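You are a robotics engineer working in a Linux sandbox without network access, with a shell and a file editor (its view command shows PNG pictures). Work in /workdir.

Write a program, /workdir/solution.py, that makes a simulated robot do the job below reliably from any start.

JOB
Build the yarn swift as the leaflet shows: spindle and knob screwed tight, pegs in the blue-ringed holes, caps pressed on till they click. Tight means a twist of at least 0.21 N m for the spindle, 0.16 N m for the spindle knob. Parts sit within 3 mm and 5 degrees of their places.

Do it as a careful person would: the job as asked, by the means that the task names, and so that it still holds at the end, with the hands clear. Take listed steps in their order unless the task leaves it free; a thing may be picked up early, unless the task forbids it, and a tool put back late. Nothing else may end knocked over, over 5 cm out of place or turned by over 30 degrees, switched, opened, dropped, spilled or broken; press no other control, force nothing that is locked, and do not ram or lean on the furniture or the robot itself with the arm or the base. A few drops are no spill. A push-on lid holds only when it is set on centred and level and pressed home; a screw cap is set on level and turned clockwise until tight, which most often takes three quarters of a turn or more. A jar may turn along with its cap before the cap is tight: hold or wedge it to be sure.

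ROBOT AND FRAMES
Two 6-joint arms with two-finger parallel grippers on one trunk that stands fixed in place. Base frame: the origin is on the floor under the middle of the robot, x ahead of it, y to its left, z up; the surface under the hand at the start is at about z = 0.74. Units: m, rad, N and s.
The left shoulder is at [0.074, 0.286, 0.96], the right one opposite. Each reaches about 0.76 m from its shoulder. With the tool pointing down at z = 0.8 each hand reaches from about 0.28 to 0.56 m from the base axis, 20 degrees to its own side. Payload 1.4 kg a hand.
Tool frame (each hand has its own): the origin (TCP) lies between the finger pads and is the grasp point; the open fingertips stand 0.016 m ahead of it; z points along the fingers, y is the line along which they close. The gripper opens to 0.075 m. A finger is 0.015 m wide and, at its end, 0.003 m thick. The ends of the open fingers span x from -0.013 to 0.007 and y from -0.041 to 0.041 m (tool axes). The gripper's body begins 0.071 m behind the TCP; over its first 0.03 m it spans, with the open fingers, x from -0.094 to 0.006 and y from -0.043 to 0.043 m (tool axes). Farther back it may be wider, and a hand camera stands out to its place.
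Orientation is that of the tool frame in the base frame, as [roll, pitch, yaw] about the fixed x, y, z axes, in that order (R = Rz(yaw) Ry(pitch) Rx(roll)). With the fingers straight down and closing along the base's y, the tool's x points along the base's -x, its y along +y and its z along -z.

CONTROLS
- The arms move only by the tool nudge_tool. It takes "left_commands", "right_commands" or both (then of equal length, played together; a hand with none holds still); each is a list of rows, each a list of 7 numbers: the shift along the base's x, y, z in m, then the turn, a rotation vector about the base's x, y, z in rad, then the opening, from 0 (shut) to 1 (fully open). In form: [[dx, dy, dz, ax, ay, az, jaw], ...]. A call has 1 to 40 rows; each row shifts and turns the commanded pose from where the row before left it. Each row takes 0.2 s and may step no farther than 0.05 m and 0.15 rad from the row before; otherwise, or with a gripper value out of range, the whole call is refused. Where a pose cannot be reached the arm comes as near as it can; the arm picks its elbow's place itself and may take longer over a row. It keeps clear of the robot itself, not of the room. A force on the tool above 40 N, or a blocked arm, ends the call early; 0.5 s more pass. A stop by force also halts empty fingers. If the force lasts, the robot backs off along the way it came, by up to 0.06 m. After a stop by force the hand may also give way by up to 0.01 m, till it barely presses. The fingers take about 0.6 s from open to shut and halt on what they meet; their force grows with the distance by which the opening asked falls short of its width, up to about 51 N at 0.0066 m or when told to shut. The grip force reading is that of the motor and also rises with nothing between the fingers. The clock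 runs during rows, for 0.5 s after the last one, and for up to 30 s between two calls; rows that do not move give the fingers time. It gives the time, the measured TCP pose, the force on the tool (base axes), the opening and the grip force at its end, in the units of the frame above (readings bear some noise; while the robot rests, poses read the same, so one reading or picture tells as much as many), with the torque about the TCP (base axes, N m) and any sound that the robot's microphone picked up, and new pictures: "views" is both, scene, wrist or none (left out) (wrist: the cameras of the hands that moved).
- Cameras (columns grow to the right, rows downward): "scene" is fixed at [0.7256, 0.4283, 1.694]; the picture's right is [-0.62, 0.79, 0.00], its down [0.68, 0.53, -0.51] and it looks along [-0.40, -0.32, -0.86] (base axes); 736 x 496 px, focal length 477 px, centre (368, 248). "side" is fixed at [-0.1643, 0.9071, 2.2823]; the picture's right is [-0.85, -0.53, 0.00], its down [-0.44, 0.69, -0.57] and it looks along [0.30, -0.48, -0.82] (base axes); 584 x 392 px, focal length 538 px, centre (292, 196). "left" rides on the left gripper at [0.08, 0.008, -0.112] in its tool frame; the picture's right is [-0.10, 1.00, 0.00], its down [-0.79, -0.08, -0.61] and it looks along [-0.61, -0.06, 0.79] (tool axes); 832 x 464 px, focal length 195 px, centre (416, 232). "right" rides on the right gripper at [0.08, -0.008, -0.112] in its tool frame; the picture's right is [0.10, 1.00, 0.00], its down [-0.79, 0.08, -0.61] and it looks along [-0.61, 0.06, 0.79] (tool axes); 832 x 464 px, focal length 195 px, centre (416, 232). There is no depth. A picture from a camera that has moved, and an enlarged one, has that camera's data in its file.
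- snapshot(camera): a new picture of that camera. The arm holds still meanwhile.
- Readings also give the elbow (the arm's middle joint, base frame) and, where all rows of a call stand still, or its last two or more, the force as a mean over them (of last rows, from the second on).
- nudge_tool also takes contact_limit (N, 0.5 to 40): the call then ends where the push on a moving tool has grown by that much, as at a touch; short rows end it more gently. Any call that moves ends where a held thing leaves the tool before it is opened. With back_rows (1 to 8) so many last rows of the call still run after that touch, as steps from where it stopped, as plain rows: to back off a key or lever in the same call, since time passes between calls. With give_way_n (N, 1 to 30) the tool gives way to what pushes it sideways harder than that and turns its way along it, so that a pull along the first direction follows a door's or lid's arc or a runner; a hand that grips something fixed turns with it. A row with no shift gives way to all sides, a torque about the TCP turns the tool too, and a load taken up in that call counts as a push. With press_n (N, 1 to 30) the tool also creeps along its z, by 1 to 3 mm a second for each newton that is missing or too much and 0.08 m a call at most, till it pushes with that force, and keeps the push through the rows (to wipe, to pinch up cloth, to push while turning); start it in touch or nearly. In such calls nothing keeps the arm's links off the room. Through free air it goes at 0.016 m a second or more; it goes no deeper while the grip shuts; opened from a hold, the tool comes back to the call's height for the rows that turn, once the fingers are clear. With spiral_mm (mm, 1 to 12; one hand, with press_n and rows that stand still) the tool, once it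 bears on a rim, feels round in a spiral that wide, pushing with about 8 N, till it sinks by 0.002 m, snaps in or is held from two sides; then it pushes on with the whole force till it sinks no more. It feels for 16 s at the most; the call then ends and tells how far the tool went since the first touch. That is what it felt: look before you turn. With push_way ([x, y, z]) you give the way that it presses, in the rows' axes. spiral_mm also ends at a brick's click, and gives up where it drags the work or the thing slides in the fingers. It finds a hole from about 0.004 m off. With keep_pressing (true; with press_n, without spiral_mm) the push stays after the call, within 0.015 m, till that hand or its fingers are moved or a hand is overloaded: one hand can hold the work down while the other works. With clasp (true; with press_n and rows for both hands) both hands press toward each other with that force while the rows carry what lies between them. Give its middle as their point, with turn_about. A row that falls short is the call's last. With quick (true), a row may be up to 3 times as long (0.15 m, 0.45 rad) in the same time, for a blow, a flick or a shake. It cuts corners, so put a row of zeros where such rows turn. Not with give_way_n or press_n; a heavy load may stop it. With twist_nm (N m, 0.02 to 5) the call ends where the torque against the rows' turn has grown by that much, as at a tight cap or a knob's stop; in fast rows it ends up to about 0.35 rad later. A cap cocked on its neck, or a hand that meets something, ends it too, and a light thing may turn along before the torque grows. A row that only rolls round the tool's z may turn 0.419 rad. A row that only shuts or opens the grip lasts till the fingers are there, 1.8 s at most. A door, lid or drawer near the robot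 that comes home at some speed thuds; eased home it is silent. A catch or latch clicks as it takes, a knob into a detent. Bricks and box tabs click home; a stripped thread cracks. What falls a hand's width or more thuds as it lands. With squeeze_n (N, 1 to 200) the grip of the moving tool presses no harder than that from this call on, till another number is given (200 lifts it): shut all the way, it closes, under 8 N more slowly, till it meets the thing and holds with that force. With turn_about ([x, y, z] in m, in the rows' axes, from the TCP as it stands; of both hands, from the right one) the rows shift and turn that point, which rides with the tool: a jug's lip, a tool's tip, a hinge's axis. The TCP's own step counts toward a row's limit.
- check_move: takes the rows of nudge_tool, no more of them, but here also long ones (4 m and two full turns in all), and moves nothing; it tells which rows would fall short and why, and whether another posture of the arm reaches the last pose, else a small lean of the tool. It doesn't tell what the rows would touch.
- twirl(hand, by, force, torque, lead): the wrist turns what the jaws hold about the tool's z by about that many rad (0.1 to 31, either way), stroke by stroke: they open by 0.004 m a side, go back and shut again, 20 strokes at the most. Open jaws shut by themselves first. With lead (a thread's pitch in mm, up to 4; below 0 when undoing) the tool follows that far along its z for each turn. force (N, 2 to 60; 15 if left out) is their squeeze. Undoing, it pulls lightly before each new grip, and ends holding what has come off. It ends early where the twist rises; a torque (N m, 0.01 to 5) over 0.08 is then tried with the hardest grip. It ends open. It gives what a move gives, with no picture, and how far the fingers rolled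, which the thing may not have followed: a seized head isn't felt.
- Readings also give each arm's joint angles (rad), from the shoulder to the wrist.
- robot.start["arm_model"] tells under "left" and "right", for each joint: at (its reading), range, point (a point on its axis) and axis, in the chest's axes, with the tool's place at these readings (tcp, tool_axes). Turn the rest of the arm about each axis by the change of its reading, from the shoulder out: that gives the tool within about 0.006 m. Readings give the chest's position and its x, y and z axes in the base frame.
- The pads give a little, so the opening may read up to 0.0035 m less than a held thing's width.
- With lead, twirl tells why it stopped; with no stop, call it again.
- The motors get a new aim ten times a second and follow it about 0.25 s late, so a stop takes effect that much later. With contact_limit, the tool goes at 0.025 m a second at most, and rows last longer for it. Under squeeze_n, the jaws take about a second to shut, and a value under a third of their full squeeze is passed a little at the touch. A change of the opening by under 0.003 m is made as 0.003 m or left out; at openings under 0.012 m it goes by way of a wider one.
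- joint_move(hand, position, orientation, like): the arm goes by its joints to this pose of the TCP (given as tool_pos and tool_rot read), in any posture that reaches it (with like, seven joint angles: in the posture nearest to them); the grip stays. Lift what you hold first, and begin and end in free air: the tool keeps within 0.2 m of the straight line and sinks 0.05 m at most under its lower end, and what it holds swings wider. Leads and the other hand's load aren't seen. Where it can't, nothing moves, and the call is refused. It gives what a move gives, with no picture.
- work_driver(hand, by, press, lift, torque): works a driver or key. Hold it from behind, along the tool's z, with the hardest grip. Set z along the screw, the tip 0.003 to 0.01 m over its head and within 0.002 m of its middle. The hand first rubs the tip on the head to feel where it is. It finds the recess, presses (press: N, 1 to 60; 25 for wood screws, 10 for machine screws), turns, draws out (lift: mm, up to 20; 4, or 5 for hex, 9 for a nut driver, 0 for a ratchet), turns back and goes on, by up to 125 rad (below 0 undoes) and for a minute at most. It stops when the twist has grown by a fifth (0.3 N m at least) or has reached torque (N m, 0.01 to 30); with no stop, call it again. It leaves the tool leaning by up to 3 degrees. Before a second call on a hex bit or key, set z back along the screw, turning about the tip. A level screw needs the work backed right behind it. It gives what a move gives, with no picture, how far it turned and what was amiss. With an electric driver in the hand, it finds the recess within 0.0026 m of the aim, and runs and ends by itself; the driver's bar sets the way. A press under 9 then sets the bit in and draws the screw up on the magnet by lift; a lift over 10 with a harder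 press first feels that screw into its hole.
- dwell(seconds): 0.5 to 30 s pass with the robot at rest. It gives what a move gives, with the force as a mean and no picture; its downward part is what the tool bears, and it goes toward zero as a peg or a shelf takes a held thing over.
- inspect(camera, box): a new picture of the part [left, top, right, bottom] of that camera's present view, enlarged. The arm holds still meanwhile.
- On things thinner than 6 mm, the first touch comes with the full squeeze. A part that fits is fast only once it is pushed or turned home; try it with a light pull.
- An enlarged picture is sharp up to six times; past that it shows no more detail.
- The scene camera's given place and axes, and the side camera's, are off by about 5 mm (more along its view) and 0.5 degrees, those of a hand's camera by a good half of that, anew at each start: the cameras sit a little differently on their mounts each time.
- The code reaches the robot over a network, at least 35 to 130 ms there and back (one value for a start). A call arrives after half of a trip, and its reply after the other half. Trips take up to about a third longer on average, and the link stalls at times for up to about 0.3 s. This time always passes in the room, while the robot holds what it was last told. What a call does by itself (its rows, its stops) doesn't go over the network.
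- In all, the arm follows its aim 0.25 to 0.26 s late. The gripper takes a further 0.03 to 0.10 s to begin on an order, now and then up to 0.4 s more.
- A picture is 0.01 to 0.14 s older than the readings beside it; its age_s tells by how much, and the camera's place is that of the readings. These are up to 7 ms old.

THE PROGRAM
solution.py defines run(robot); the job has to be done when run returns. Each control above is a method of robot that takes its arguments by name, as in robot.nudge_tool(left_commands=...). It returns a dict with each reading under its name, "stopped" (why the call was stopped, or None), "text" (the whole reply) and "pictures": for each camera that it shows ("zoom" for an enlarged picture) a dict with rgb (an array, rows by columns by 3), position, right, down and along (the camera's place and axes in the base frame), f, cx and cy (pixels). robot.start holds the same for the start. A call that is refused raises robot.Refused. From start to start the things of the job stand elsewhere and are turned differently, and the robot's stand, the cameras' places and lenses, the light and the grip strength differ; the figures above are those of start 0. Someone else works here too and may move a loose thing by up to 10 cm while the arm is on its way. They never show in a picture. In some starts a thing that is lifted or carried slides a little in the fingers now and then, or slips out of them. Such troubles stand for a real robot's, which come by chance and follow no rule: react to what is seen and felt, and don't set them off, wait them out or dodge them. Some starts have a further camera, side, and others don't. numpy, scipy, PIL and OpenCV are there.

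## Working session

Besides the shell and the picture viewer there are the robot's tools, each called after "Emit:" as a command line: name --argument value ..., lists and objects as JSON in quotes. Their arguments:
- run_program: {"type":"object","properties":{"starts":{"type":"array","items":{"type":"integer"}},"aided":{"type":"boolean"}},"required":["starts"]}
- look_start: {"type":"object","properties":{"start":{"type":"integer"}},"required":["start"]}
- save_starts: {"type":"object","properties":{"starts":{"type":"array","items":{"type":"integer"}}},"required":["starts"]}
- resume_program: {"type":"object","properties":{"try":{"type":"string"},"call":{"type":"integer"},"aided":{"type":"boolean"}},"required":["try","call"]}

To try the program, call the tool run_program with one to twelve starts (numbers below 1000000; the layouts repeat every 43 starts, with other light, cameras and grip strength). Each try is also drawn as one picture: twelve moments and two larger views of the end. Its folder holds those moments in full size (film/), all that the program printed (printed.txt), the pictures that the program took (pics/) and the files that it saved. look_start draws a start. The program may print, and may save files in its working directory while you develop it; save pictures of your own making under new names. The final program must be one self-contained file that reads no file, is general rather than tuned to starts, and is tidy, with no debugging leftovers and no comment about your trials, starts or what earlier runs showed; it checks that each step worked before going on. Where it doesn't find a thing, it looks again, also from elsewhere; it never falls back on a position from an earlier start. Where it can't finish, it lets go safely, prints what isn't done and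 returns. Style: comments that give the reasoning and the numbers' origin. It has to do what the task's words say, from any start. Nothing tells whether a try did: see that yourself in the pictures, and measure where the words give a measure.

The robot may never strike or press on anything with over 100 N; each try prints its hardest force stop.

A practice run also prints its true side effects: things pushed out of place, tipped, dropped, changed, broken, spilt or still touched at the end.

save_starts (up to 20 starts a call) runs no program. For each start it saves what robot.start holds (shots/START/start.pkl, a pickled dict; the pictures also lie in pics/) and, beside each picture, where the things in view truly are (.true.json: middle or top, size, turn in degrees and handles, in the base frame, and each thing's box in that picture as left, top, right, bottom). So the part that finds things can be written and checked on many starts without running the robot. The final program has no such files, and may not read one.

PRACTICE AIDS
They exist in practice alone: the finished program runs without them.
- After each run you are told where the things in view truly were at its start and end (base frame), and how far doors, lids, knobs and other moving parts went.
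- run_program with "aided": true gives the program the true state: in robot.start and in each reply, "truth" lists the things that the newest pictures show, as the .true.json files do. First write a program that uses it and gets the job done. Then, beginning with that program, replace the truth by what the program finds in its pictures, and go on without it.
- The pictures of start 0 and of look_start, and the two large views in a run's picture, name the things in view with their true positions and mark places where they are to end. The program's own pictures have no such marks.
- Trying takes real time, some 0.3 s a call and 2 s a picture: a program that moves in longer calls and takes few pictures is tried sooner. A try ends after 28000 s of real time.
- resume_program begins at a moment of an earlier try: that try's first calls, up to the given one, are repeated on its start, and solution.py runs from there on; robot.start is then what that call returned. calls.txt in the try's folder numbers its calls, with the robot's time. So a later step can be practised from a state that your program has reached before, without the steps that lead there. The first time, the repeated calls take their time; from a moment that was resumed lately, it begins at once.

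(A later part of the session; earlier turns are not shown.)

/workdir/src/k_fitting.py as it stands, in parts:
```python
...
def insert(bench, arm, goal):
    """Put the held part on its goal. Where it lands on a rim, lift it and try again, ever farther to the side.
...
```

```bash
cd /workdir; cat src/e_arm.py src/l_job.py src/z_run.py dev/main.py
```

```text
# ---------------------------------------------------------------- an arm, and where it truly is

# The ways in which an arm differs from its readings, as slices of one error vector: each joint's
# zero, the pose of the arm's foot, the camera on its mount, each joint's backlash, and what is left
# over at one resting place. A Kalman filter learns them from every picture of the hand's camera.
ZEROS, FOOT, MOUNT, BACKLASH, PASSING = (slice(i, i + 6) for i in range(0, 30, 6))
ERROR_SPREAD = np.r_[np.array([1.5, 1.5, 1.5, 3, 2, 3]) * DEG, [10 * MM] * 3, [1 * DEG] * 3,
                     [1.5 * MM] * 3, [0.3 * DEG] * 3, [0.1 * DEG] * 6, [0.07 * DEG] * 6]
# Each joint is a spring (N m / rad) with dry friction. Both follow from how far the readings trail
# the command, in free air and against the table.
STIFFNESS = np.array([80, 80, 80, 10, 10, 10])
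FULL_OPENING = 0.075


def friction(q):
    """How far short of its aim each joint stops. The shoulder's friction grows with the reach that it bears."""
    return np.array([0.19, 0.35 + 0.8 * norm(forward(q)[:2, 3]), 0.3, 0.25, 0.33, 0.29]) * DEG


class Arm:
    def __init__(self, robot, side):
        self.robot, self.side = robot, side
        start = robot.start
        self.chest = pose(start["chest position"], np.array(start["chest axes"]).T)
        self.foot = self.chest @ pose([0.06, 0.3 if side == "left" else -0.3, 0])
        self.mirror = np.ones(6) if side == "left" else np.array([-1, 1, 1, 1, -1, -1])
        self.error, self.doubt = np.zeros(30), np.diag(ERROR_SPREAD ** 2)
        self.q = self.read_joints(start)
        self.mount = inv(self.foot @ forward(self.q)) @ camera_pose(start["pictures"][side])
        self.aim, self.way, self.opening = self.q.copy(), np.zeros(6), FULL_OPENING
        self.camera = Body(side + " camera")
        self.hand = Body(side + " hand", parent=self.camera)
        self.held, self.sounds, self.mishaps = None, "", []
        self.take_in(start)

    # ---- readings

    def read_joints(self, reply):
        turn = Rotation.from_euler("xyz", reply[self.side + "_tool_rot"]).as_matrix()
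        return inverse(inv(self.foot) @ pose(reply[self.side + "_tool_pos"], turn))

    def take_in(self, reply):
        q = self.read_joints(reply)
        moved, self.q, self.reply = q - self.q, q, reply
        self.way = np.clip(self.way + moved / (0.15 * DEG), -1, 1)
        keep = np.ones(30)
        keep[PASSING] = np.exp(-np.abs(moved) / (1.5 * DEG))
        self.error *= keep
        self.doubt = self.doubt * np.outer(keep, keep) + np.diag((1 - keep ** 2) * ERROR_SPREAD ** 2)
        self.doubt[ZEROS, ZEROS] += np.eye(6) * (0.05 * DEG) ** 2 * norm(moved)
        self.width = reply[self.side + "_grip_width"]
        self.sounds += "".join(line for line in reply["text"].splitlines() if line.startswith("heard"))
        self.hand.shape = hand_shape(round(self.width / MM))
        self.place_bodies()

    def true_tcp(self, q, error=None):
        error = self.error if error is None else error
        return stepped(self.foot, error[FOOT]) @ forward(q + error[ZEROS] - error[BACKLASH] * self.way + error[PASSING])

    def true_camera(self, error):
        return self.true_tcp(self.q, error) @ stepped(self.mount, error[MOUNT])

    def place_bodies(self):
        T = self.true_camera(self.error)
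        self.rates = np.array([step_between(T, self.true_camera(self.error + 1e-5 * e)) for e in np.eye(30)]).T / 1e-5
        self.camera.put(T, self.rates @ self.doubt @ self.rates.T + spread(0.1, 0.1, 0.02, 0.02))
        self.hand.put(self.true_tcp(self.q))
        self.expected = T, self.camera.cov

    def learn(self):
        """Take over what a fit has made of the camera's pose."""
        T, cov = self.expected
        gain = self.doubt @ self.rates.T @ np.linalg.inv(cov)
        self.error = self.error + gain @ step_between(T, self.camera.T)
        self.doubt = self.doubt - gain @ (cov - self.camera.cov) @ gain.T
        self.place_bodies()

    def joints_for(self, T):
        """The readings at which the TCP is truly at T."""
        error = self.error
        return inverse(inv(stepped(self.foot, error[FOOT])) @ T) - error[ZEROS] + error[BACKLASH] * self.way - error[PASSING]

    @property
    def grasp(self):
        """The hand's pose in the frame of what it holds."""
        return inv(self.held.T) @ self.hand.T

    def outline(self, q, opening=None):
        """The hand, wrist, forearm and upper arm as bodies, at these readings."""
        hand = Body("hand", hand_shape(round((self.width if opening is None else opening) / MM)), self.true_tcp(q))
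        joints = apply(stepped(self.foot, self.error[FOOT]), skeleton(q + self.error[ZEROS]))
        across = self.foot[:3, :3] @ rot(Z * (q + self.error[ZEROS])[0]) @ Y
        links = [Body("link", shape, pose(a, np.c_[np.cross(across, along), across, along]))
                 for shape, a, along in zip(LINK_SHAPES, joints, unit(np.diff(joints, axis=0)))]
        return [hand, *links[::-1]]

    # ---- moving

    def spring(self, q, force, point, torque=np.zeros(3)):
        """How far the aim must lie past q to exert this force, at this point of the tool frame, and torque."""
        T = forward(q) @ pose(point)
        rates = np.array([step_between(T, forward(q + 1e-5 * e) @ pose(point)) for e in np.eye(6)]) / 1e-5
        return rates @ np.r_[force, torque] / STIFFNESS

    def sag(self, q):
        if self.held is None:
            return np.zeros(6)
        return self.spring(q, Z * self.held.shape.weight, apply(inv(self.grasp), self.held.shape.middle))

    def send(self, aims):
        """Take the commanded pose through these joint angles, one row for each."""
        for first in range(0, len(aims), 40):
            poses = [self.foot @ forward(q) for q in [self.aim, *aims[first:first + 40]]]
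            rows = [[*map(float, step_between(a, b)), self.opening / FULL_OPENING] for a, b in zip(poses, poses[1:])]
            try:
                self.take_in(self.robot.nudge_tool(**{self.side + "_commands": rows}))
            except self.robot.Refused as refusal:
                raise Trouble(f"a move was refused: {refusal}") from None
            self.aim = self.q if self.reply["stopped"] else aims[first:first + 40][-1]
            if self.held and self.width < 0.005:
                raise Lost(self.held)
            if self.reply["stopped"] or ("leant on" in self.reply["text"] and not self.near_mishap()):
                self.mishaps.append(self.q)
                raise Trouble(f"the {self.side} arm met something: {self.reply['stopped'] or 'it leant on it'}")

    def near_mishap(self):
        """Whether the arm is still on its way out from its last mishap."""
        return any(norm(self.q - q) < 0.3 for q in self.mishaps[-1:])

    def run(self, path, pace):
        """Take the aim through a path of joint angles, in rows of up to 0.04 m and 0.13 rad at full pace."""
        aims = [self.aim]
        for q in path:
            start = aims[-1]
            poses = [forward(start + (q - start) * share) for share in np.linspace(0, 1, 7)]
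            steps = [step_between(a, b) for a, b in zip(poses, poses[1:])]
            count = int(6 * max(max(norm(step[:3]) / 0.04, norm(step[3:]) / 0.13) for step in steps) / pace) + 1
            aims += [start + (q - start) * (i + 1) / count for i in range(count)]
        self.send(aims[1:])

    def steer(self, path, pace=1.0, press=None):
        """Take the readings through a path: each joint is aimed past its goal by its sag and friction.

        With press, it is aimed farther still, so that the held part bears down with so many newtons.
        """
        aims, last = [], self.q
        lag = np.clip(self.aim - self.q - self.sag(self.q), -friction(self.q), friction(self.q))
        for q in path:
            share = np.clip((q - last) / (0.1 * DEG), -1, 1)
            lag = lag + np.abs(share) * (np.sign(share) * friction(q) - lag)
            aims.append(q + self.sag(q) + lag + (self.spring(q, -Z * press, self.working_point) if press else 0))
            last = q
        self.run(aims, pace)
        if press is None:
            # What is still amiss in free air shows where the command really stands; a millimetre or two are mere scatter.
            far = norm((forward(self.q) - forward(last))[:3, 3]) > 0.006
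            if far: print("AMISS", off(forward(self.q), forward(last)))  #dbg
            self.aim = self.aim + (0.8 if far else 0.2) * (self.q - last)

    @property
    def working_point(self):
        return inv(self.grasp)[:3, 3] if self.held else np.zeros(3)

    def line(self, T, pace=0.5, press=None):
        """Move the TCP straight to its true pose T."""
        step = step_between(self.hand.T, T)
        count = int(max(norm(step[:3]) / 0.02, norm(step[3:]) / 0.1)) + 1
        path = [self.joints_for(stepped(self.hand.T, step * (i + 1) / count)) for i in range(count)]
        self.steer(path, pace, press)

    def rise(self, height):
        """Lift what is held, or draw the fingers off, by as much of this height as the arm reaches."""
        for share in (1, 0.7, 0.4):
            T = shifted(self.hand.T, Z * height * share) if self.held else backed_off(self.hand.T, height * share)
            if slack(self.joints_for(T)) > -0.02:
                return self.line(T)

    def jaws(self, opening):
        self.opening = float(np.clip(opening, 0, FULL_OPENING))
        self.send([self.aim] * 2)


# ---------------------------------------------------------------- the job

ARM_TURN = 45 * DEG


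def choose_site(bench, foot):
    """Where to build: clear of all else, and within reach for the bars, the screws and all four pegs."""
    table = bench.things[0]
    obstacles = [thing for thing in bench.things[1:] if thing is not foot] + [bench.stand]
    layers = [(PALE_FOOT, 0, 0), (DARK_FOOT, 0, 90 * DEG), (PALE_ARM, 0.054, ARM_TURN), (DARK_ARM, 0.054, ARM_TURN + 90 * DEG)]
    holes = np.vstack([apply(flat(Z * z, yaw), BLUE_HOLES) for _, z, yaw in layers[2:]])
    # The hand must still get at the small parts from above when the cross is on.
    columns = [Body("column", PEG, pose([*thing.middle[:2], TABLE_TOP])) for thing in obstacles if thing.shape.is_round]

    def strain(T):
        def beyond(arm, points, easy):
            return (max(0, np.linalg.norm((np.atleast_2d(points) - arm.foot[:3, 3])[:, :2], axis=1).max() - easy) / 0.02) ** 2

        # Upright, a hand reaches 0.46 m from its arm's foot, and 0.42 m all the way round; leaning by 45 degrees,
        # 0.58 m with ease. The right hand is to set all four pegs, since a peg can't well be passed on.
        return (min(beyond(bench.left, T[:3, 3], 0.46), 4) + beyond(bench.right, apply(T, holes), 0.58) / 2
                + min(beyond(bench.right, T[:3, 3], 0.43), 2 + beyond(bench.left, T[:3, 3], 0.42)))

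    def crowding(T):
        ghosts = [Body("ghost", shape, T @ flat(Z * z, yaw)) for shape, z, yaw in layers]
        ghosts += [Body("ghost", PEG, T @ pose(hole)) for hole in holes]
        gap = room(ghosts, obstacles, 0.06)
        if gap < 0.008 or not all(on_mat(table, apply(bar.T, bar.shape.corners), 0.01) for bar in ghosts[:2]):
            return np.inf
        return 0.05 / gap + sum(8 * (1 - room([column], ghosts[2:], 0.05) / 0.05) ** 2 for column in columns)

    here = foot.T
    sites = [flat([*bench.random.uniform([0.3, -0.15], [0.5, 0.2]), TABLE_TOP], bench.random.uniform(0, np.pi)) for _ in range(3000)]
    # Leaving the foot where it lies saves a move, which is worth some strain.
    least, best = strain(here) + crowding(here) - 1.5 if not foot.parent and angle(foot.axis, Z) < 3 * DEG else np.inf, None
    for T in sorted(sites, key=strain):
        if strain(T) + 0.8 > least:
            break
        least, best = min((least, best), (strain(T) + crowding(T), T), key=lambda site: site[0])
    print(f"site {least:.1f}", None if best is None else (best[:2, 3].round(3), round(yaw_of(best) / DEG)), "from", here[:2, 3].round(3))  #dbg
    return best


def lay_foot(bench, foot, goal):
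    """Lay the pale foot, stud up, where the swift can be built."""
    site = choose_site(bench, foot)
    if site is not None:
        arm = fetch(bench, foot, Goal(Body("site", T=site), np.eye(4)))
        set_down(bench, arm, nearest_spin(PALE_FOOT, site, foot.T) @ arm.grasp)
        if not examine(bench, arm, foot):
            raise Lost(foot)
    if angle(foot.axis, Z) < 3 * DEG:
        foot.goal, foot.play = goal, spread(2, 0.4, 0.15, 1.5)


Step = collections.namedtuple("Step", "number name action parts goal")


def leaflet(kit):
    """The leaflet's steps. The heights follow from the parts' sizes; the twists are well over the 0.21 and 0.16 N m asked."""
    # A lapped bar can turn by a degree in its notch.
    foot, cross, lapped = kit.pale_foot, kit.pale_arm, spread(0.15, 0.1, 0.05, 0.6)
    holes = [Goal(bar, pose(hole), TENON, play=spread(0.3, 0.5, 1.5, 1)) for bar in (cross, kit.dark_arm) for hole in BLUE_HOLES]
    return [
        Step(1, "lay the pale foot", lay_foot, [foot], Goal(foot, np.eye(4))),
        Step(2, "fit the dark foot", fit_part, [kit.dark_foot], Goal(foot, flat(Z * 0, 90 * DEG), 0.026, play=lapped)),
        Step(3, "screw the spindle on", screw_on, [kit.spindle], Goal(foot, pose(Z * 0.024), 0.014, 0.0075, twist=0.36)),
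        Step(4, "fit the bush", fit_part, [kit.bush], Goal(foot, pose(Z * 0.042), 0.045)),
        Step(5, "fit the pale arm", fit_part, [cross], Goal(foot, flat(Z * 0.054, ARM_TURN), 0.033, play=spread(0.4, 0.4, 1.5, 2))),
        Step(6, "fit the dark arm", fit_part, [kit.dark_arm], Goal(cross, flat(Z * 0, 90 * DEG), 0.033, play=lapped)),
        Step(7, "screw the knob on", screw_on, [kit.knob], Goal(foot, pose(Z * 0.075), 0.012, 0.0065, twist=0.3)),
        *(Step(8, "fit a peg", fit_part, kit.pegs, hole) for hole in holes),
        *(Step(9, "press a cap on", press_on, kit.caps, Goal(peg, pose(Z * 0.109), 0.008, 0.002)) for peg in kit.pegs)]


def undone(bench, steps):
    """The steps still to do. Of like ones the farthest comes first, so that the arm needn't reach over a peg."""
    return sorted((step for step in steps if all(part.goal is not step.goal for part in step.parts)),
                  key=lambda step: (step.number, -norm(step.goal.T[:3, 3] - bench.right.foot[:3, 3])))


def next_part(bench, parts):
    """Of the like parts not yet built in: the one that was begun with, else the one with the most room round it."""
    def freedom(part):
        return room([part], [thing for thing in bench.things[1:] if thing is not part and thing.shape is not RACK], 0.04)

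    return max((part for part in parts if part.goal is None), key=lambda part: (part.parent is not None, freedom(part)))


def build(bench, kit, steps):
    """Do the first step that isn't done till none is left, finding again whatever gets lost on the way."""
    tries, missing, troubles = collections.Counter(), [], 0
    while True:
        step = next(iter(undone(bench, steps)), None)
        part, task = (next_part(bench, step.parts), step.goal) if step else (kit.pale_arm, None)
        mark(bench, f"step{len(steps) - len(undone(bench, steps))}_{tries[task]}")  #dbg
        tries[task] += 1
        if tries[task] > 15:
            raise Trouble("fifteen tries failed")
        try:
            if troubles:
                clear_hands(bench)
                # Where the same step runs into trouble twice running, the part may not lie as was thought.
                if troubles > 1 and not missing and part.parent is None:
                    missing.append(part)
            if missing:
                seek(bench, missing[-1])
                missing.pop()
            elif step:
                step.action(bench, part, step.goal)
            elif square_cross(bench, kit.pale_arm):
                return
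            troubles = 0
        except Lost as lost:
            body = lost.args[0]
            print("LOST", body.name)  #dbg
            for arm in bench.arms:
                if arm.held is body:
                    arm.held = None
                    body.attach(None)
            missing += [body] * (body not in missing)
        except Trouble as trouble:
            print("Starting the step anew:", trouble)
            troubles += 1


def finish(bench, steps):
    """Set down what is still in hand, fold the arms away, and tell what isn't done."""
    for _ in range(3):
        try:
            clear_hands(bench)
            break
        except Lost:
            for arm in bench.arms:
                arm.held = None if arm.width < 0.005 else arm.held
        except Trouble as trouble:
            print("The hands aren't clear yet:", trouble)
    left = collections.Counter(step.name for step in undone(bench, steps))
    print("Not done: " + ", ".join(name + f" ({count} times)" * (count > 1) for name, count in left.items()) if left else "The swift is built.")


def run(robot):
    bench, kit = Bench(robot), Kit()
    steps = leaflet(kit)
    try:
        survey(bench, kit)
        build(bench, kit, steps)
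    except Trouble as trouble:
        print("Giving up:", trouble)
    finally:
        finish(bench, steps)
RESUME=('027','hover560')
def go(b,k):
    if not b.things: survey(b,k)
    build(b,k,b.steps)
    finish(b,b.steps); print('ALL DONE cross',yaw_of(k.pale_arm.local)/DEG)
def rewind(b,robot):
    a=b.right; peg=a.held; a.held=None; peg.attach(None); k=b.kit
    free=max((k.rack.T@pose(h) for h in RACK_HOLES),key=lambda T:min(norm(p.p-T[:3,3]) for p in k.pegs))
    peg.put(free); b.robot.n=547
    for a in b.arms: a.take_in(robot.start); a.aim=a.q.copy(); a.opening=a.width
def run(robot):
    if robot.start['clock']>1: b=resumed(robot,*RESUME); rewind(b,robot)
    else: b=Bench(Counted(robot)); b.kit=Kit(); b.steps=leaflet(b.kit)
    guarded(b,go)
```

```bash
cd /workdir; cat /tmp/z.py; cat dev/relook.py; ls runs/031_start6/ | tr '\n' ' '; tail -c 7000 runs/031_start6/printed.txt
```

```text
import sys; sys.path.insert(0,'/workdir/dev')
from util import *
# usage: z.py scale cols run:n,n,n[w] ...
ims=[]
for a in sys.argv[3:]:
    d,ns=a.split(':'); d=d.replace('_','_start')
    for n in ns.split(','):
        im=np.array(Image.open(glob.glob(f'/workdir/runs/{d}/s{int(n.rstrip("w")):03d}_*.jpg')[0])); im=im[:,:832] if n.endswith('w') else im[:,-832:]
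        im=im.copy(); cv2.putText(im,f'{d[-2:]}:{n}',(5,30),0,1,(255,255,0),2); ims.append(im)
montage(ims,int(sys.argv[2]),scale=float(sys.argv[1]))
exec(open('/workdir/dev/lib.py').read())
def pairs(d):
    """(call number, side, wide file, zoom file, second zoom) of all looks of a run."""
    files=sorted(glob.glob(d+'/pics/*.png'),key=lambda f:int(os.path.basename(f).split('_')[0]))
    files=[f for f in files if not os.path.basename(f).startswith('000')]
    calls=[l.split() for l in open(d+'/calls.txt') if l.split()[-1] in('snapshot','inspect')][-len(files):]
    return [(int(c[0]),os.path.basename(f)[:-4].split('_')[1],f,g,h if 'zoom' in h else g) for c,f,g,h in zip(calls,files,files[1:],files[2:]+['']) if 'zoom' in g and 'zoom' not in f]
class Stub:
    def __init__(s): s.n=0
    def snapshot(s,camera): s.side=camera; return {'pictures':{camera:s.wide}}
    def inspect(s,camera,box): return {'pictures':{'zoom':s.zoom if camera==s.side else s.second}}
def goto(b,pair,width=None):
    _,side,f,g,h=pair; a=getattr(b,side); b.robot=Stub(); b.robot.wide,b.robot.zoom,b.robot.second=loadpic(f),loadpic(g),loadpic(h)
    T=camera_pose(b.robot.wide)@inv(a.mount)
    a.take_in({side+'_tool_pos':T[:3,3],side+'_tool_rot':Rotation.from_matrix(T[:3,:3]).as_euler('xyz'),side+'_grip_width':a.width if width is None else width,'text':''})
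    return a
def state(d,name,offset=0):
    b=load_state(None,f'{d}/{name}.pkl'); return b,[p for p in pairs(d) if p[0]>b.ncalls-offset]
calls.txt crash.pkl film film.png hover560.pkl hover595.pkl hover631.pkl hover667.pkl hover674.pkl hover757.pkl pics printed.txt s001_ex.jpg s002_ex.jpg s003_look.jpg s004_look.jpg s005_look.jpg s006_look.jpg s007_look.jpg s008_ex.jpg s009_ex.jpg s010_look.jpg s011_look.jpg s012_look.jpg s013_look.jpg s014_look.jpg s015_look.jpg s016_ex.jpg s017_ex.jpg s018_look.jpg s019_look.jpg s020_look.jpg s021_look.jpg s022_look.jpg s023_look.jpg s024_look.jpg s025_look.jpg s026_ex.jpg s027_ex.jpg s028_look.jpg s029_look.jpg s030_look.jpg s031_look.jpg s032_look.jpg s033_look.jpg s034_look.jpg s035_look.jpg s036_look.jpg s037_look.jpg s038_look.jpg s039_look.jpg s040_look.jpg s041_look.jpg s042_look.jpg s043_look.jpg s044_look.jpg s045_look.jpg s046_look.jpg s047_ex.jpg s048_ex.jpg s049_ex.jpg s050_look.jpg s051_look.jpg s052_ex.jpg s053_ex.jpg s054_look.jpg s055_look.jpg s056_look.jpg s057_look.jpg s058_look.jpg s059_look.jpg s060_look.jpg s061_look.jpg s062_look.jpg s063_look.jpg s064_look.jpg s065_look.jpg s066_look.jpg s067_look.jpg s068_look.jpg s069_look.jpg s070_look.jpg s071_look.jpg s072_look.jpg s073_look.jpg s074_look.jpg s075_look.jpg s076_look.jpg s077_look.jpg s078_look.jpg s079_look.jpg s080_look.jpg s081_look.jpg s082_look.jpg s083_look.jpg s084_look.jpg s085_look.jpg s086_look.jpg s087_look.jpg s088_look.jpg s089_look.jpg s090_look.jpg s091_look.jpg s092_look.jpg s093_look.jpg s094_look.jpg s095_look.jpg s096_look.jpg s097_look.jpg s098_look.jpg s099_look.jpg s100_look.jpg s101_look.jpg solution.py step10_0.pkl step10_1.pkl step11_0.pkl step7_0.pkl step8_0.pkl step9_0.pkl ', 13, 49, 1.0)]
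examine cap 0.93 (0.3 1.9 0.6 | 15.6 0.1 0.1) tilt 0
[47] plan cap 12.7 stops 20 [('r', 14, 45, 2.5), ('r', np.int64(14), 35, 2.0), ('r', 10, 15, 0.8), ('r', 10, 64, 1.4)]
examine cap 0.95 (0.1 0.0 -0.4 | -0.0 0.0 0.0) tilt 0
[48] examine cap 0.89 (0.6 -0.0 0.6 | 0.0 -0.0 0.0) tilt 0
[49] at grip (0.8 0.4 -0.1 | -0.1 -0.3 0.2) width 28.8
[50] cap 0.93/184 in hand (0.7 -0.3 -1.1 | -1.0 -0.1 -0.1) plan cap 7.7 stops 20 [('r', 0, 36, 2.4), ('r', 10, 15, 0.8), ('r', 10, 64, 1.4)]
[51] cap 0.93/179 in hand (0.1 -0.2 1.1 | 0.5 0.1 0.1) set down (-0.7 -0.5 -0.2 | -0.1 0.2 0.3)
plan cap 4.8 stops 20 [('r', 12, 20, 0.8), ('r', 12, 49, 1.0)]
examine cap 0.67 (-0.8 -2.2 0.2 | 3.5 -60.7 5.3) tilt 90
[52] examine cap 0.71 (-0.3 0.1 -0.0 | 0.1 0.1 0.0) tilt 90
[53] at grip (-0.8 1.5 -1.1 | 0.2 0.1 0.2) width 28.8
[54] cap 0.96/263 in hand (0.4 0.0 0.4 | 0.5 0.0 0.1) plan cap 1.0 stops 20 [('r', 0, 50, 1.0)]
== hover757 call 757 t 1130 cpu 62
[55] cap 0.91/22 pale arm 0.61/48 peg 0.50/110 [56] cap 0.86/22 pale arm 0.65/48 peg 0.54/110 <l 0.31 [57] in hand (-0.0 0.4 0.1 | -0.0 -0.0 0.0) miss (-4.9 7.8 5.4 | -5.0 -1.1 0.6)
cap 0.90/21 <l 0.38 [58] in hand (0.1 -0.0 0.2 | -0.1 -0.0 -0.0) miss (1.4 0.6 -2.9 | -1.5 1.6 -0.0)
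cap 0.87/23 <l 0.38 [59] in hand (0.1 0.2 -0.2 | 0.0 0.0 0.0) miss (2.0 1.6 -1.0 | -1.6 1.4 0.0)
cap 0.82/22 <l 0.41 [60] in hand (0.1 0.0 0.0 | -0.0 -0.0 -0.0) miss (0.2 1.3 -0.2 | -0.7 0.7 -0.0)
9:(-1.2 -2.1 5.8) 6:(-0.2 -1.0 5.5) 3:(0.8 -0.2 3.5) 2:(-0.1 -0.7 -2.5) cap 0.88/33 <s 0.76 (-1.6 -1.9 -0.0)> [61] in hand (0.4 -0.4 -2.8 | -0.6 -0.0 -0.0) LEFT [-10.42   1.71   4.36]
cap 0.83/29 <l 0.51 (-0.3 -0.8 0.3)> [62] in hand (-0.4 0.6 1.5 | 0.2 0.0 -0.0) miss (5.0 3.2 2.4 | -3.2 2.6 0.0)
cap 0.89/28 <s 0.79 (-0.4 -0.5 -0.3)> [63] in hand (0.5 -0.8 -2.4 | 3.1 0.2 0.1) miss (-0.9 -0.4 -1.6 | -2.3 1.8 0.0)
cap 0.90/29 <s 0.79 (0.4 0.6 0.0)> [64] in hand (0.3 0.1 0.6 | -0.8 -0.1 -0.1) miss (-2.5 -1.2 -0.9 | 1.4 -1.0 -0.0)
cap 0.96/28 <l 0.51 (1.7 1.7 0.8)> [65] in hand (0.0 0.4 2.0 | -1.4 -0.1 -0.0) miss (3.4 1.3 1.5 | 0.4 -0.3 -0.0)
cap 0.91/22 <s 0.79 (-1.8 -1.9 -1.1)> [66] in hand (0.4 -0.6 -2.5 | 3.3 0.2 0.1) miss (0.3 -1.7 -1.6 | -2.5 2.2 0.0)
9:(-0.7 -1.3 2.6) 6:(-1.2 -0.3 3.9) 3:(-1.5 -1.0 -0.7) 2:(-3.9 -3.7 -7.8) cap 0.90/30 <s 0.75 (0.4 0.5 0.1)> [67] in hand (0.2 0.3 0.5 | -2.0 -0.2 -0.1) LEFT [-13.55   2.98  -1.86]
cap 0.97/29 <s 0.80 (0.4 0.6 0.1)> [68] in hand (0.3 -0.0 0.2 | -1.4 -0.0 -0.0) miss (0.2 -0.4 2.0 | 2.5 -1.6 -0.0)
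cap 0.89/28 <s 0.80 (0.3 0.5 -0.2)> [69] in hand (0.4 -0.2 0.0 | 0.2 0.1 -0.1) miss (0.6 -0.1 0.3 | -0.4 -0.0 -0.0)
9:(-1.5 -1.0 3.2) 6:(-1.0 -0.7 3.7) 3:(-1.1 -0.6 -0.7) 2:(-2.9 -3.2 -4.5) cap 0.91/44 <s 0.76 (-0.1 0.2 -0.3)> [70] in hand (0.5 -0.0 -0.2 | -1.8 -0.2 -0.1) LEFT [-13.01   3.11  -2.04]
cap 0.87/30 <s 0.80 (0.0 0.1 0.0)> [71] in hand (0.2 0.4 -0.2 | 1.9 0.1 0.1) miss (-1.4 -1.6 2.9 | 0.1 -0.1 0.0)
cap 0.93/29 <s 0.79 (0.2 0.3 -0.0)> [72] in hand (0.3 -0.0 0.2 | -0.0 -0.0 -0.0) miss (0.7 0.9 0.7 | -0.8 0.6 0.0)
9:(-1.4 -0.6 7.0) 6:(-1.9 -1.4 0.9) 3:(-1.8 -1.7 0.3) 2:(-3.3 -3.7 -6.5) cap 0.93/43 <s 0.74 (0.4 0.7 -0.1)> [73] in hand (0.4 -0.1 0.3 | -0.8 -0.1 -0.1) LEFT [-13.     2.64  -1.74]
cap 0.90/29 <s 0.80 (-0.1 -0.1 -0.0)> [74] in hand (0.3 0.1 -0.3 | 0.2 0.0 0.0) miss (0.7 -1.9 -3.0 | 1.1 -0.7 -0.0)
9:(-0.9 -0.3 5.6) 6:(-0.6 -0.5 5.1) 3:(-0.0 -0.1 3.1) 2:(-1.3 -0.3 -2.4) cap 0.89/44 <s 0.76 (0.2 0.3 0.0)> [75] in hand (0.3 0.1 0.0 | -0.3 -0.0 -0.1) LEFT [-11.25   3.56   4.51]
cap 0.87/30 <s 0.79 (0.1 0.3 0.2)> [76] in hand (0.2 0.2 -0.2 | 1.7 0.2 0.1) miss (0.0 -2.6 2.9 | -1.4 1.0 0.0)
cap 0.93/28 <l 0.63 (2.0 2.1 0.8)> [77] in hand (-0.0 0.1 2.9 | -0.9 -0.1 -0.1) miss (1.1 -2.0 3.2 | 1.0 -1.3 -0.0)
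cap 0.91/23 <s 0.81 (-0.4 -0.4 -0.5)> [78] in hand (0.6 -0.5 -3.2 | 3.0 0.2 0.1) miss (-0.2 -1.9 -3.1 | -2.7 2.4 0.0)
cap 0.90/29 <s 0.82 (0.3 0.5 0.1)> [79] in hand (0.3 0.2 0.2 | -0.9 -0.0 -0.2) miss (-3.0 -2.8 -2.1 | 1.5 -1.1 -0.0)
cap 0.89/28 <l 0.54 (0.7 1.0 -0.1)> [80] in hand (0.4 -0.1 0.8 | -0.4 -0.0 -0.3) miss (2.4 3.1 4.4 | -0.5 -0.2 -0.0)
9:(-0.6 -1.4 7.2) 6:(-1.3 -2.1 3.1) 3:(-1.1 -1.3 1.0) 2:(-2.9 -1.7 -6.0) cap 0.94/47 <s 0.76 (0.7 0.9 0.2)> [81] in hand (0.4 -0.0 0.1 | -1.7 -0.1 -0.2) LEFT [-8.88  1.62 -1.79]
cap 0.93/28 <s 0.80 (-0.0 0.2 -0.1)> [82] in hand (0.3 0.3 -0.8 | 0.4 0.0 0.0) miss (-1.5 1.6 -0.5 | 1.9 -1.5 -0.0)
cap 0.90/29 <l 0.56 (2.2 2.5 0.8)> [83] in hand (-0.1 0.4 3.1 | -0.4 -0.0 -0.1) miss (-0.5 3.0 1.1 | -0.5 0.2 0.0)
cap 0.87/23 <s 0.80 (-1.5 -1.7 -0.9)> [84] in hand (0.5 -0.5 -3.3 | 2.7 0.2 0.1) miss (-1.0 0.3 -2.4 | -2.0 1.9 0.0)
cap 0.90/29 <s 0.81 (0.3 0.5 0.1)> [85] in hand (0.3 0.1 0.2 | -0.8 -0.0 -0.1) miss (-1.9 -1.8 0.2 | 1.6 -1.0 -0.0)
cap 0.89/28 <s 0.79 (0.3 0.3 0.1)> [86] in hand (0.3 0.0 -0.1 | 0.1 0.0 -0.0) miss (2.5 1.7 1.0 | -1.2 0.7 0.0)
9:(-0.3 -0.4 8.2) 6:(-0.6 -0.9 1.9) 3:(-0.9 -0.7 2.2) 2:(-2.8 -2.3 -7.2) cap 0.74/35 <s 0.75 (0.2 0.3 0.5)> [87] in hand (0.3 -0.1 -0.0 | -1.9 -0.2 -0.1) LEFT [-13.88   2.75  -2.35]
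cap 0.90/31 <s 0.80 (0.3 0.7 0.1)> [88] in hand (0.3 0.3 0.8 | -0.1 -0.0 0.0) miss (2.1 -0.2 1.9 | 1.4 -0.8 -0.0)
cap 0.93/28 <s 0.81 (0.1 0.2 0.1)> [89] in hand (0.3 0.0 -0.2 | 0.7 0.0 0.1) miss (-0.1 0.9 2.1 | -0.3 0.1 0.0)
9:(-1.1 -0.3 6.1) 6:(-0.5 0.3 5.0) 3:(-0.2 0.4 2.7) 2:(-0.2 -0.5 -1.3) cap 0.91/43 <s 0.76 (0.0 0.2 -0.1)> [90] in hand (0.3 -0.1 -0.4 | -0.9 -0.1 -0.1) LEFT [-11.66   5.16   4.41]
cap 0.93/29 <s 0.80 (-0.2 -0.2 -0.0)> [91] in hand (0.3 0.0 -0.1 | 0.2 0.0 -0.0) miss (-5.6 -2.7 -0.8 | 1.1 -0.9 -0.0)
cap 0.86/29 <l 0.60 (1.7 1.7 1.1)> [92] in hand (-0.2 0.8 2.3 | -0.6 -0.1 -0.0) miss (1.9 4.3 5.9 | -0.3 0.0 0.0)
cap 0.84/37 <s 0.80 (-0.5 -0.7 -0.5)> [93] in hand (0.5 -0.9 -2.6 | 3.6 0.3 0.1) miss (-0.1 -2.1 -4.5 | -3.3 2.9 0.0)
cap 0.93/29 <l 0.55 (2.6 2.9 1.1)> [94] in hand (-0.1 0.6 3.7 | -2.8 -0.2 -0.3) miss (0.2 -0.7 3.1 | 2.4 -2.0 -0.0)
cap 0.96/23 <s 0.79 (-1.6 -1.6 -0.8)> [95] in hand (0.5 -0.4 -2.7 | -0.6 -0.0 -0.1) miss (1.0 0.5 -0.5 | 0.4 -0.1 0.0)
9:(-1.3 -1.3 5.2) 6:(-0.7 -0.9 1.2) 3:(-1.2 -0.6 1.4) 2:(-3.1 -2.8 -3.4) cap 0.85/52 <s 0.75 (0.2 0.4 -0.4)> [96] in hand (0.4 -0.5 -0.1 | 1.5 0.1 0.0) LEFT [-9.78  1.99 -1.85]
cap 0.89/28 <s 0.79 (0.0 0.1 -0.1)> [97] in hand (0.3 0.3 -0.6 | 2.4 0.2 0.1) miss (2.7 1.5 1.1 | -4.5 3.3 0.0)
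cap 0.86/29 <s 0.77 (0.8 1.0 0.2)> [98] in hand (0.3 0.0 0.5 | -4.1 -0.3 -0.3) miss (-2.7 -3.5 0.8 | 5.2 -4.1 0.0)
cap 0.81/31 <l 0.53 (2.0 2.3 0.6)> [99] in hand (-0.1 0.4 2.8 | 0.5 0.0 -0.1) miss (3.7 1.5 0.8 | -2.0 1.3 0.0)
cap 0.91/22 <s 0.81 (-1.8 -1.8 -0.8)> [100] in hand (0.5 -0.3 -3.1 | 1.3 0.1 0.0) miss (-4.2 -0.7 -4.4 | -0.9 0.1 0.0)
cap 0.94/31 <s 0.83 (0.5 0.7 0.2)> [101] in hand (0.3 0.1 0.6 | -0.5 -0.0 0.0) miss (-3.6 0.9 0.0 | 1.6 -0.3 -0.0)
9:(0.5 -1.8 7.2) 6:(-0.5 0.2 5.4) 3:(-0.2 0.4 3.3) 2:(-1.5 -1.2 -1.5) cap 0.90/40 CRASH SystemError('call budget') g:2201 < picture:1031 < zoom:1050 < second_view:1096 < look:1128 < look_in_hand:1605
== crash call 984 t 1295 cpu 121
```

```bash
cd /workdir; python - <<'E'
import sys; sys.path.insert(0,'dev')
from util import *
ims=[np.array(Image.open(f'runs/031_start6/s{n:03d}_look.jpg')) for n in (69,70,74,75)]
print([i.shape for i in ims])
W=max(i.shape[1] for i in ims)
ims=[np.pad(i,((0,0),(0,W-i.shape[1]),(0,0))) for i in ims]
im=np.vstack(ims); Image.fromarray(im).resize((int(im.shape[1]*0.8),int(im.shape[0]*0.8))).save('/tmp/m.png')
E
```

```text
[(496, 2400, 3), (496, 2400, 3), (496, 2400, 3), (496, 2400, 3)]
```

View /tmp/m.png

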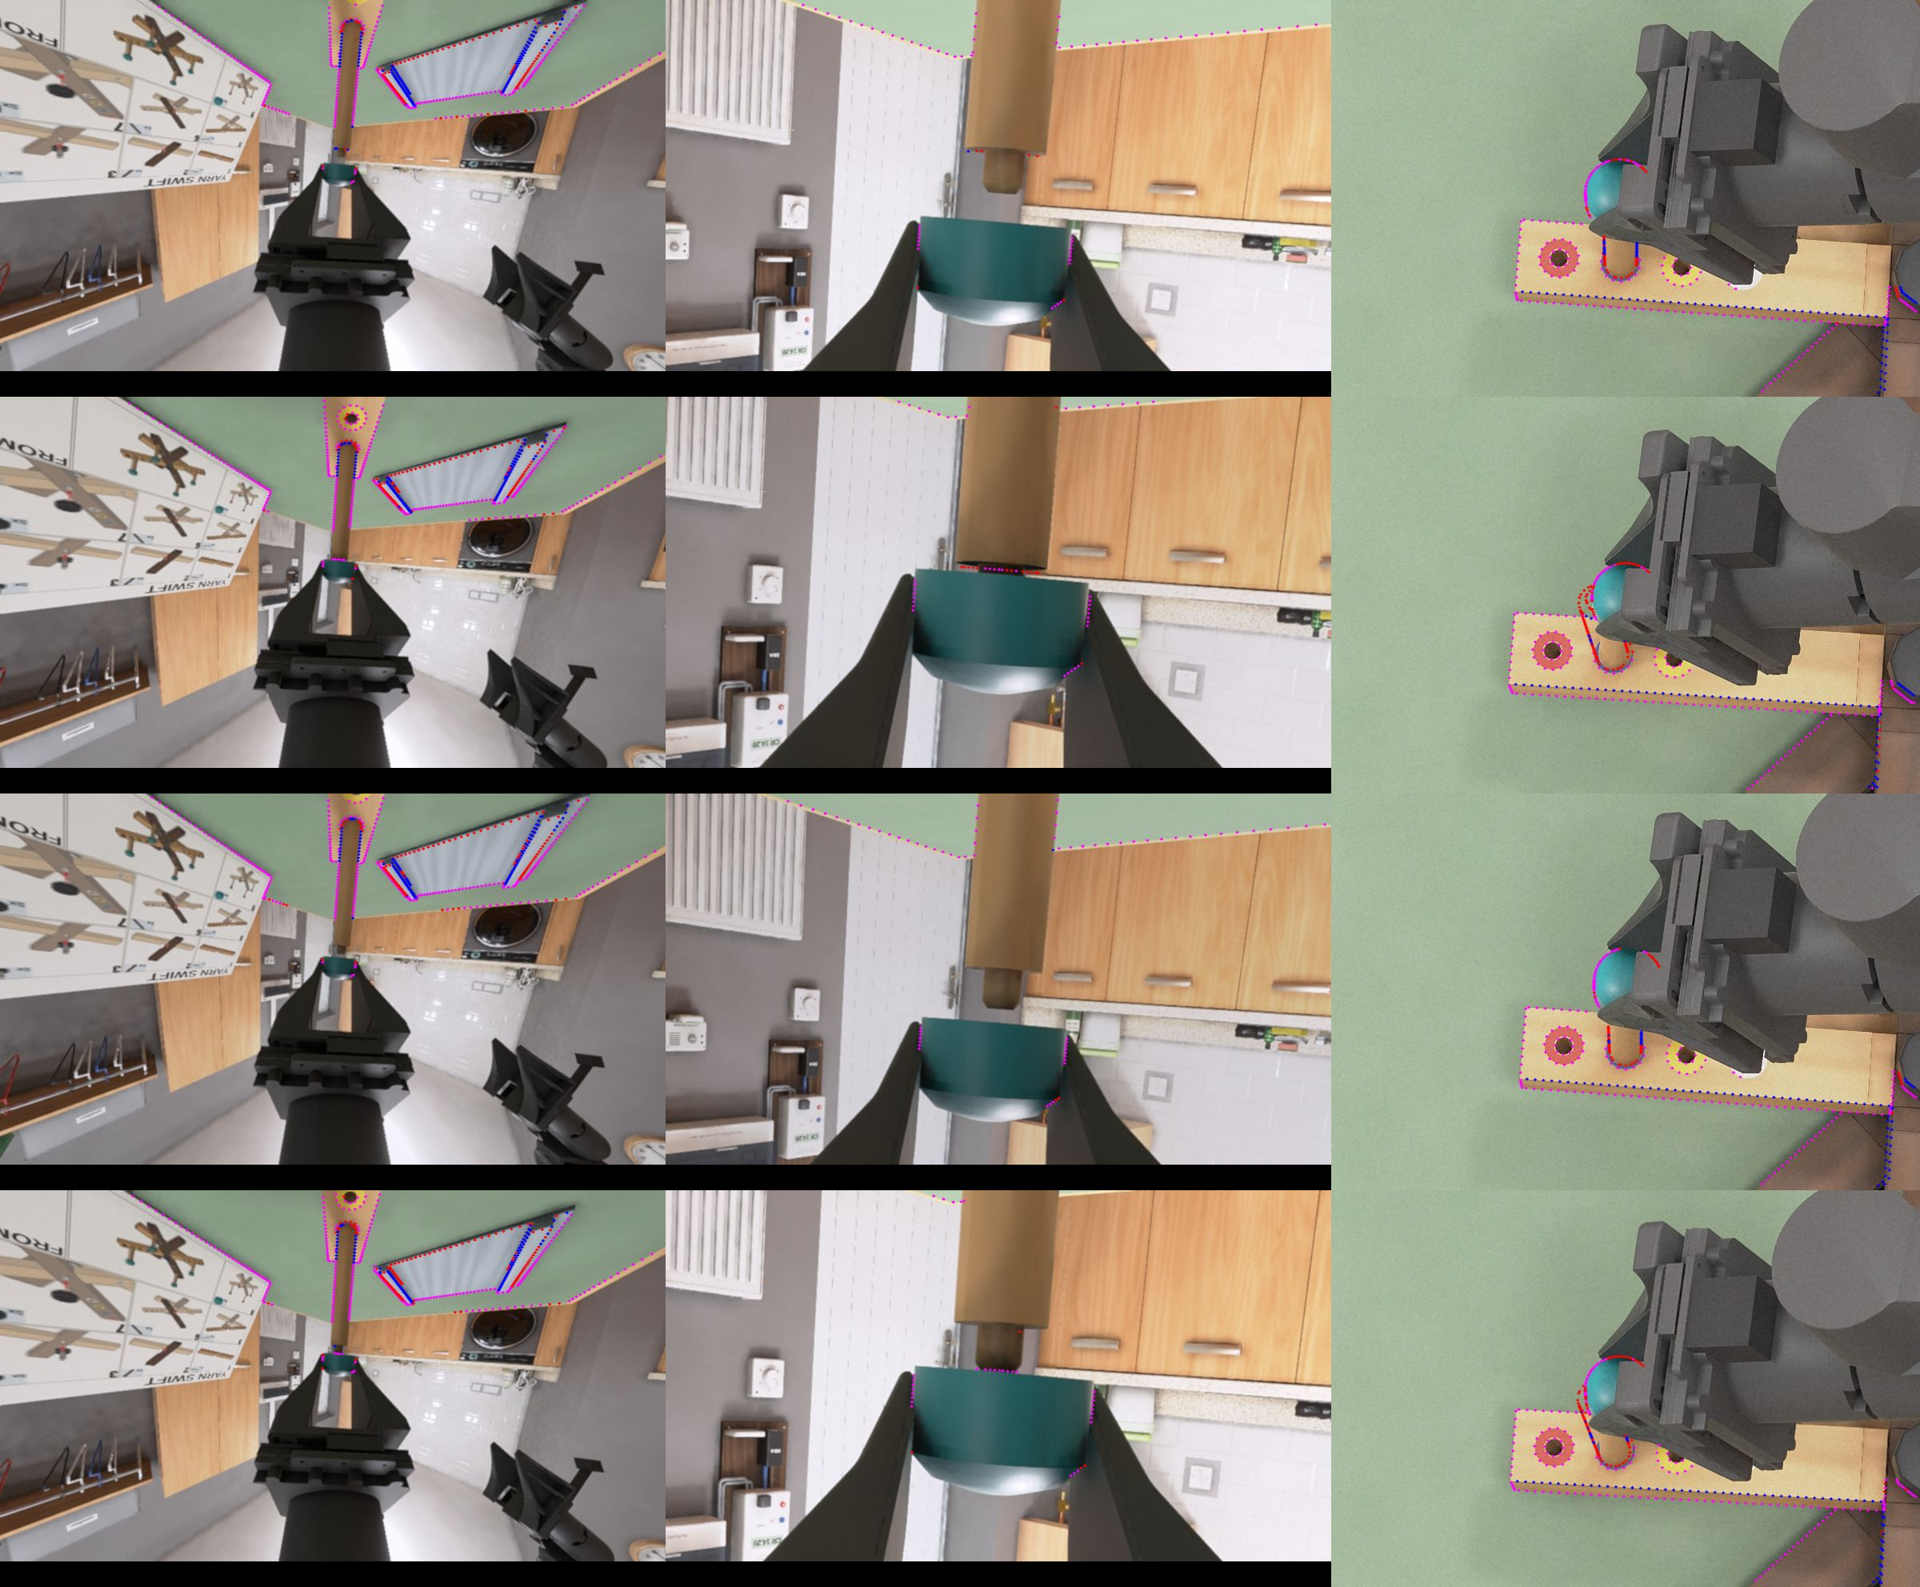

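```bash
cd /workdir; python /tmp/z.py 1.0 2 031_6:65,77,92,99; cat dev/dbg.py; cat dev/lib.py; grep -n "fit(\|matched()\|\.crease" src/*.py dev/dbg.py dev/mock.py
```

```text
# ---- development helpers
import os,pickle,time,glob,json
from PIL import Image
np.set_printoptions(precision=2,suppress=True,linewidth=170)
def off(A,B):
    d=step_between(B,A); return '('+' '.join(f'{v:.1f}' for v in d[:3]/MM)+' | '+' '.join(f'{v:.1f}' for v in d[3:]/DEG)+')'
def draw(picture,fitted,bodies,reach=1.5):
    im=picture.rgb.clip(0,255).astype(np.uint8)
    for b in fitted:
        e=Edges(picture,b,bodies)
        if not len(e.local): continue
        e.search(reach*MM); _,miss,_=e.misses()
        ok=(np.abs(miss)<0.5*MM+0.8/e.scale)&(e.weight>0.1)
        for p,o,c in zip(picture.project(apply(b.T,e.local)),ok,e.crease):
            cv2.circle(im,tuple(np.round((p-0.5)*16).astype(int)),18,((0,0,255) if c else (255,0,255)) if o else (255,0,0),-1,cv2.LINE_AA,4)
    return im
SHOTS=[0]
def shot(pictures,fitted,bodies,tag):
    SHOTS[0]+=1; ims=[draw(p,fitted,bodies) for p in pictures]; H=max(i.shape[0] for i in ims)
    Image.fromarray(np.hstack([np.pad(i,((0,H-i.shape[0]),(0,0),(0,0))) for i in ims])).save(f's{SHOTS[0]:03d}_{tag}.jpg',quality=80)
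    print(f'[{SHOTS[0]}]',end=' ')
_SHAPES={k:v for k,v in list(globals().items()) if isinstance(v,Shape)}
_CLASSES={k:v for k,v in list(globals().items()) if isinstance(v,type) and k in('Body','Arm','Bench','Kit','Goal','Solid','Shape','Step')}
_FUNCS={k:globals()[k] for k in('lay_foot','fit_part','screw_on','press_on')}
def save_state(b,name):
    class P(pickle.Pickler):
        def persistent_id(s,o):
            if isinstance(o,Shape):
                for k,v in _SHAPES.items():
                    if v is o: return k
                return 'none'
            if isinstance(o,type) and o.__name__ in _CLASSES: return o.__name__
            if callable(o) and getattr(o,'__name__','') in _FUNCS: return o.__name__
            if o is b.robot and o is not None: return 'robot'
            if isinstance(o,Picture) or (isinstance(o,dict) and 'rgb' in o): return 'none'
    with open(name+'.pkl','wb') as f: P(f).dump(b)
def load_state(robot,path):
    class U(pickle.Unpickler):
        def persistent_load(s,k): return robot if k=='robot' else None if k=='none' else {**_SHAPES,**_CLASSES,**_FUNCS}[k]
    b=U(open(path,'rb')).load()
    for a in b.arms: a.hand.shape=hand_shape(round(a.width/MM))
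    n=int(path.split('_start')[1].split('/')[0]); d=sorted(glob.glob(f'/workdir/runs/*_start{n}/pics/000_scene.json'))[0][:-10]
    b.frames={c:Picture({**json.load(open(d+c+'.json')),'rgb':np.array(Image.open(d+c+'.png').convert('RGB'))},b.cameras[c],[]) for c in('scene','left','right')}
    return b
class Counted:
    def __init__(s,r): s.r=r; s.n=0; s.limit=10**6; s.start=r.start; s.Refused=r.Refused
    def __getattr__(s,k):
        f=getattr(s.r,k)
        def g(**kw):
            s.n+=1
            if s.n>s.limit: raise SystemError('call budget')
            r=f(**kw)
            extra=[l for l in r['text'].split('\n')[1:] if not l.startswith(('left_','right_','chest ','clock','stops so far')) and 'joints allow' not in l and l.strip()] if k not in('snapshot','inspect') else []
            if r.get('stopped') or extra: print('   !',k,s.n,r.get('stopped'),'|'.join(extra)[:400])
            return r
        return g
import traceback
def here(): return int(os.path.basename(os.getcwd()).split('start')[1])
def resumed(robot,run,name):
    b=load_state(Counted(robot),f'/workdir/runs/{run}_start{here()}/{name}.pkl')
    b.robot.n=getattr(b,'ncalls',0); return b
def mark(b,name):
    b.ncalls=b.robot.n
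    if name.startswith('step') and name.endswith('_0'): b.robot.limit=b.robot.n+(450 if name[4:-2] in('2','6') else 260)
    if name=='take': return save_state(b,f'take{b.ncalls}')
    save_state(b,name+(f'_{b.ncalls}' if os.path.exists(name+'.pkl') else '')); print(f'== {name} call {b.robot.n} t {max(a.reply["clock"] for a in b.arms):.0f} cpu {time.process_time():.0f}')
def guarded(b,f):
    try: f(b,b.kit)
    except Exception as e:
        tb=traceback.extract_tb(e.__traceback__); print('CRASH',repr(e),' < '.join(f'{t.name}:{t.lineno}' for t in tb[::-1][:6])); mark(b,'crash')
import glob,sys,os,json,pickle,time
sys.path.insert(0,'/workdir/dev')
from util import montage,loadpic,planeview
for _f in sorted(glob.glob('/workdir/src/[a-y]_*.py'))+['/workdir/dev/dbg.py']: exec(compile(open(_f).read(),_f,'exec'))
SH={'pale swift foot':PALE_FOOT,'dark swift foot':DARK_FOOT,'pale swift arm':PALE_ARM,'dark swift arm':DARK_ARM,'spindle':SPINDLE,'nylon bush':BUSH,'spindle knob':KNOB,'skein peg':PEG,'peg cap':CAP,'peg rack':RACK,'bar rest':REST}
def truthlist(s):
    out={}
    for f in glob.glob(f'/workdir/shots/{s}/pics/*.true.json'):
        for t in json.load(open(f))['things']: out[t['name'],tuple(t['centre'])]=t
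    return list(out.values())
def truebodies(things,flatonly=True):
    B=[]
    for t in things:
        if t['name'] not in SH or (t['tilt']>1 and flatonly): continue
        yaw=(t['yaw']+(90 if t['name'] in('peg rack','bar rest') else 0))*DEG
        B.append(Body(t['name'],SH[t['name']],flat([*t['centre'][:2],t['foot_top_z'][0]],yaw)))
    have={b.name:b for b in B}
    if 'peg rack' in have and 'bar rest' not in have: B.append(Body('bar rest',REST,shifted(have['peg rack'].T,[.04,.67,0])))
    if 'bar rest' in have and 'peg rack' not in have: B.append(Body('peg rack',RACK,shifted(have['bar rest'].T,[-.04,-.67,0])))
    return B
def wire(picture,bodies,k=1,col=(255,0,0),im=None):
    if im is None: im=cv2.resize(picture.rgb.clip(0,255).astype(np.uint8),None,fx=k,fy=k,interpolation=cv2.INTER_CUBIC)
    for b in bodies:
        eye=apply(inv(b.T),picture.camera.p)
        for so in b.shape.solids:
            f=so.height(eye)>0;a_,b_=f[so.face_a],f[so.face_b]
            for i in np.flatnonzero((a_!=b_)|(a_&so.sharp)):
                P=apply(b.T,[so.starts[i],so.ends[i]])
                if ((P-picture.camera.p)@picture.camera.axis).min()<0.01:continue
                u=np.round((picture.project(P)*k-0.5)*16).clip(-1e6,1e6).astype(int)
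                cv2.line(im,tuple(u[0]),tuple(u[1]),col,1,cv2.LINE_AA,4)
    return im
NAMES={'pale foot':'pale swift foot','dark foot':'dark swift foot','pale arm':'pale swift arm','dark arm':'dark swift arm','spindle':'spindle','bush':'nylon bush','knob':'spindle knob','peg':'skein peg','cap':'peg cap','rack':'peg rack','rest':'bar rest'}
def report(b,s,lim=4):
    TL=truthlist(s%43)
    if not TL: return
    TB={t.name:t for t in truebodies(TL)}; sh=b.things[0].p-TB['bar rest'].p-[.16,-.335,0]
    for x in b.things[1:]:
        tr=[t for t in TL if t['name']==NAMES.get(x.name)]
        if not tr: continue
        t=min(tr,key=lambda t:norm(x.middle-sh-t['centre'])); e=(x.middle-sh-t['centre'])*1000; ti=angle(x.axis,Z)/DEG
        if norm(e)>lim or abs(ti-t['tilt'])>8: print(f"[{x.name} {e.round().astype(int)} {ti:.0f}/{t['tilt']}]",end=' ')
    print('things',len(b.things))
src/c_vision.py:175:        self.crease = self.colours[:, 0] == self.colours[:, 1]
src/c_vision.py:212:        self.weight = score[rows, best] * np.where(self.crease, 0.5, 1.0)
src/c_vision.py:228:        return ((np.abs(self.misses()[1]) < tolerance) & (self.weight > 0.1))[~self.crease]
src/c_vision.py:237:def fit(pictures, fitted, free, bodies, reaches):
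src/c_vision.py:279:    matches = {body: np.concatenate([edges.matched() for edges in seen if edges.body is body] + [[]]) for body in fitted}
src/f_search.py:154:        share, count = fit(pictures, [trial], [trial], things + [trial], reaches)[trial]
src/g_bench.py:93:            matches = fit(pictures, fitted, [body], self.things, (12, 6, 3, 1.5))
src/g_bench.py:113:            shares, counts = np.array([*fit([picture], still, [picture.camera], self.things, (16, 8, 4, 2)).values()]).T
src/g_bench.py:134:            matches = fit(pictures, self.things, [arm.camera, *at], self.things, reaches)
src/g_bench.py:146:            fit([*pictures, second], self.things, [arm.camera, second.camera, *at], self.things, (10, 5, 2.5, 1.2, 0.8))
src/h_survey.py:35:    if fit([picture], [table], [table, picture.camera], [table], (30, 15, 8, 4, 2))[table][0] < 0.3:
src/h_survey.py:46:        fit([picture], bench.things, [arm.camera], bench.things, reaches[2 * bool(stills):])
src/h_survey.py:67:    matches = fit(pictures, bench.things, found + [picture.camera for picture in pictures], bench.things, (8, 5, 3, 2))
src/j_hands.py:9:    fit(pictures, others, [arm.camera], bench.things, (10, 5, 2.5, 1.2))
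dev/dbg.py:15:        for p,o,c in zip(picture.project(apply(b.T,e.local)),ok,e.crease):
```

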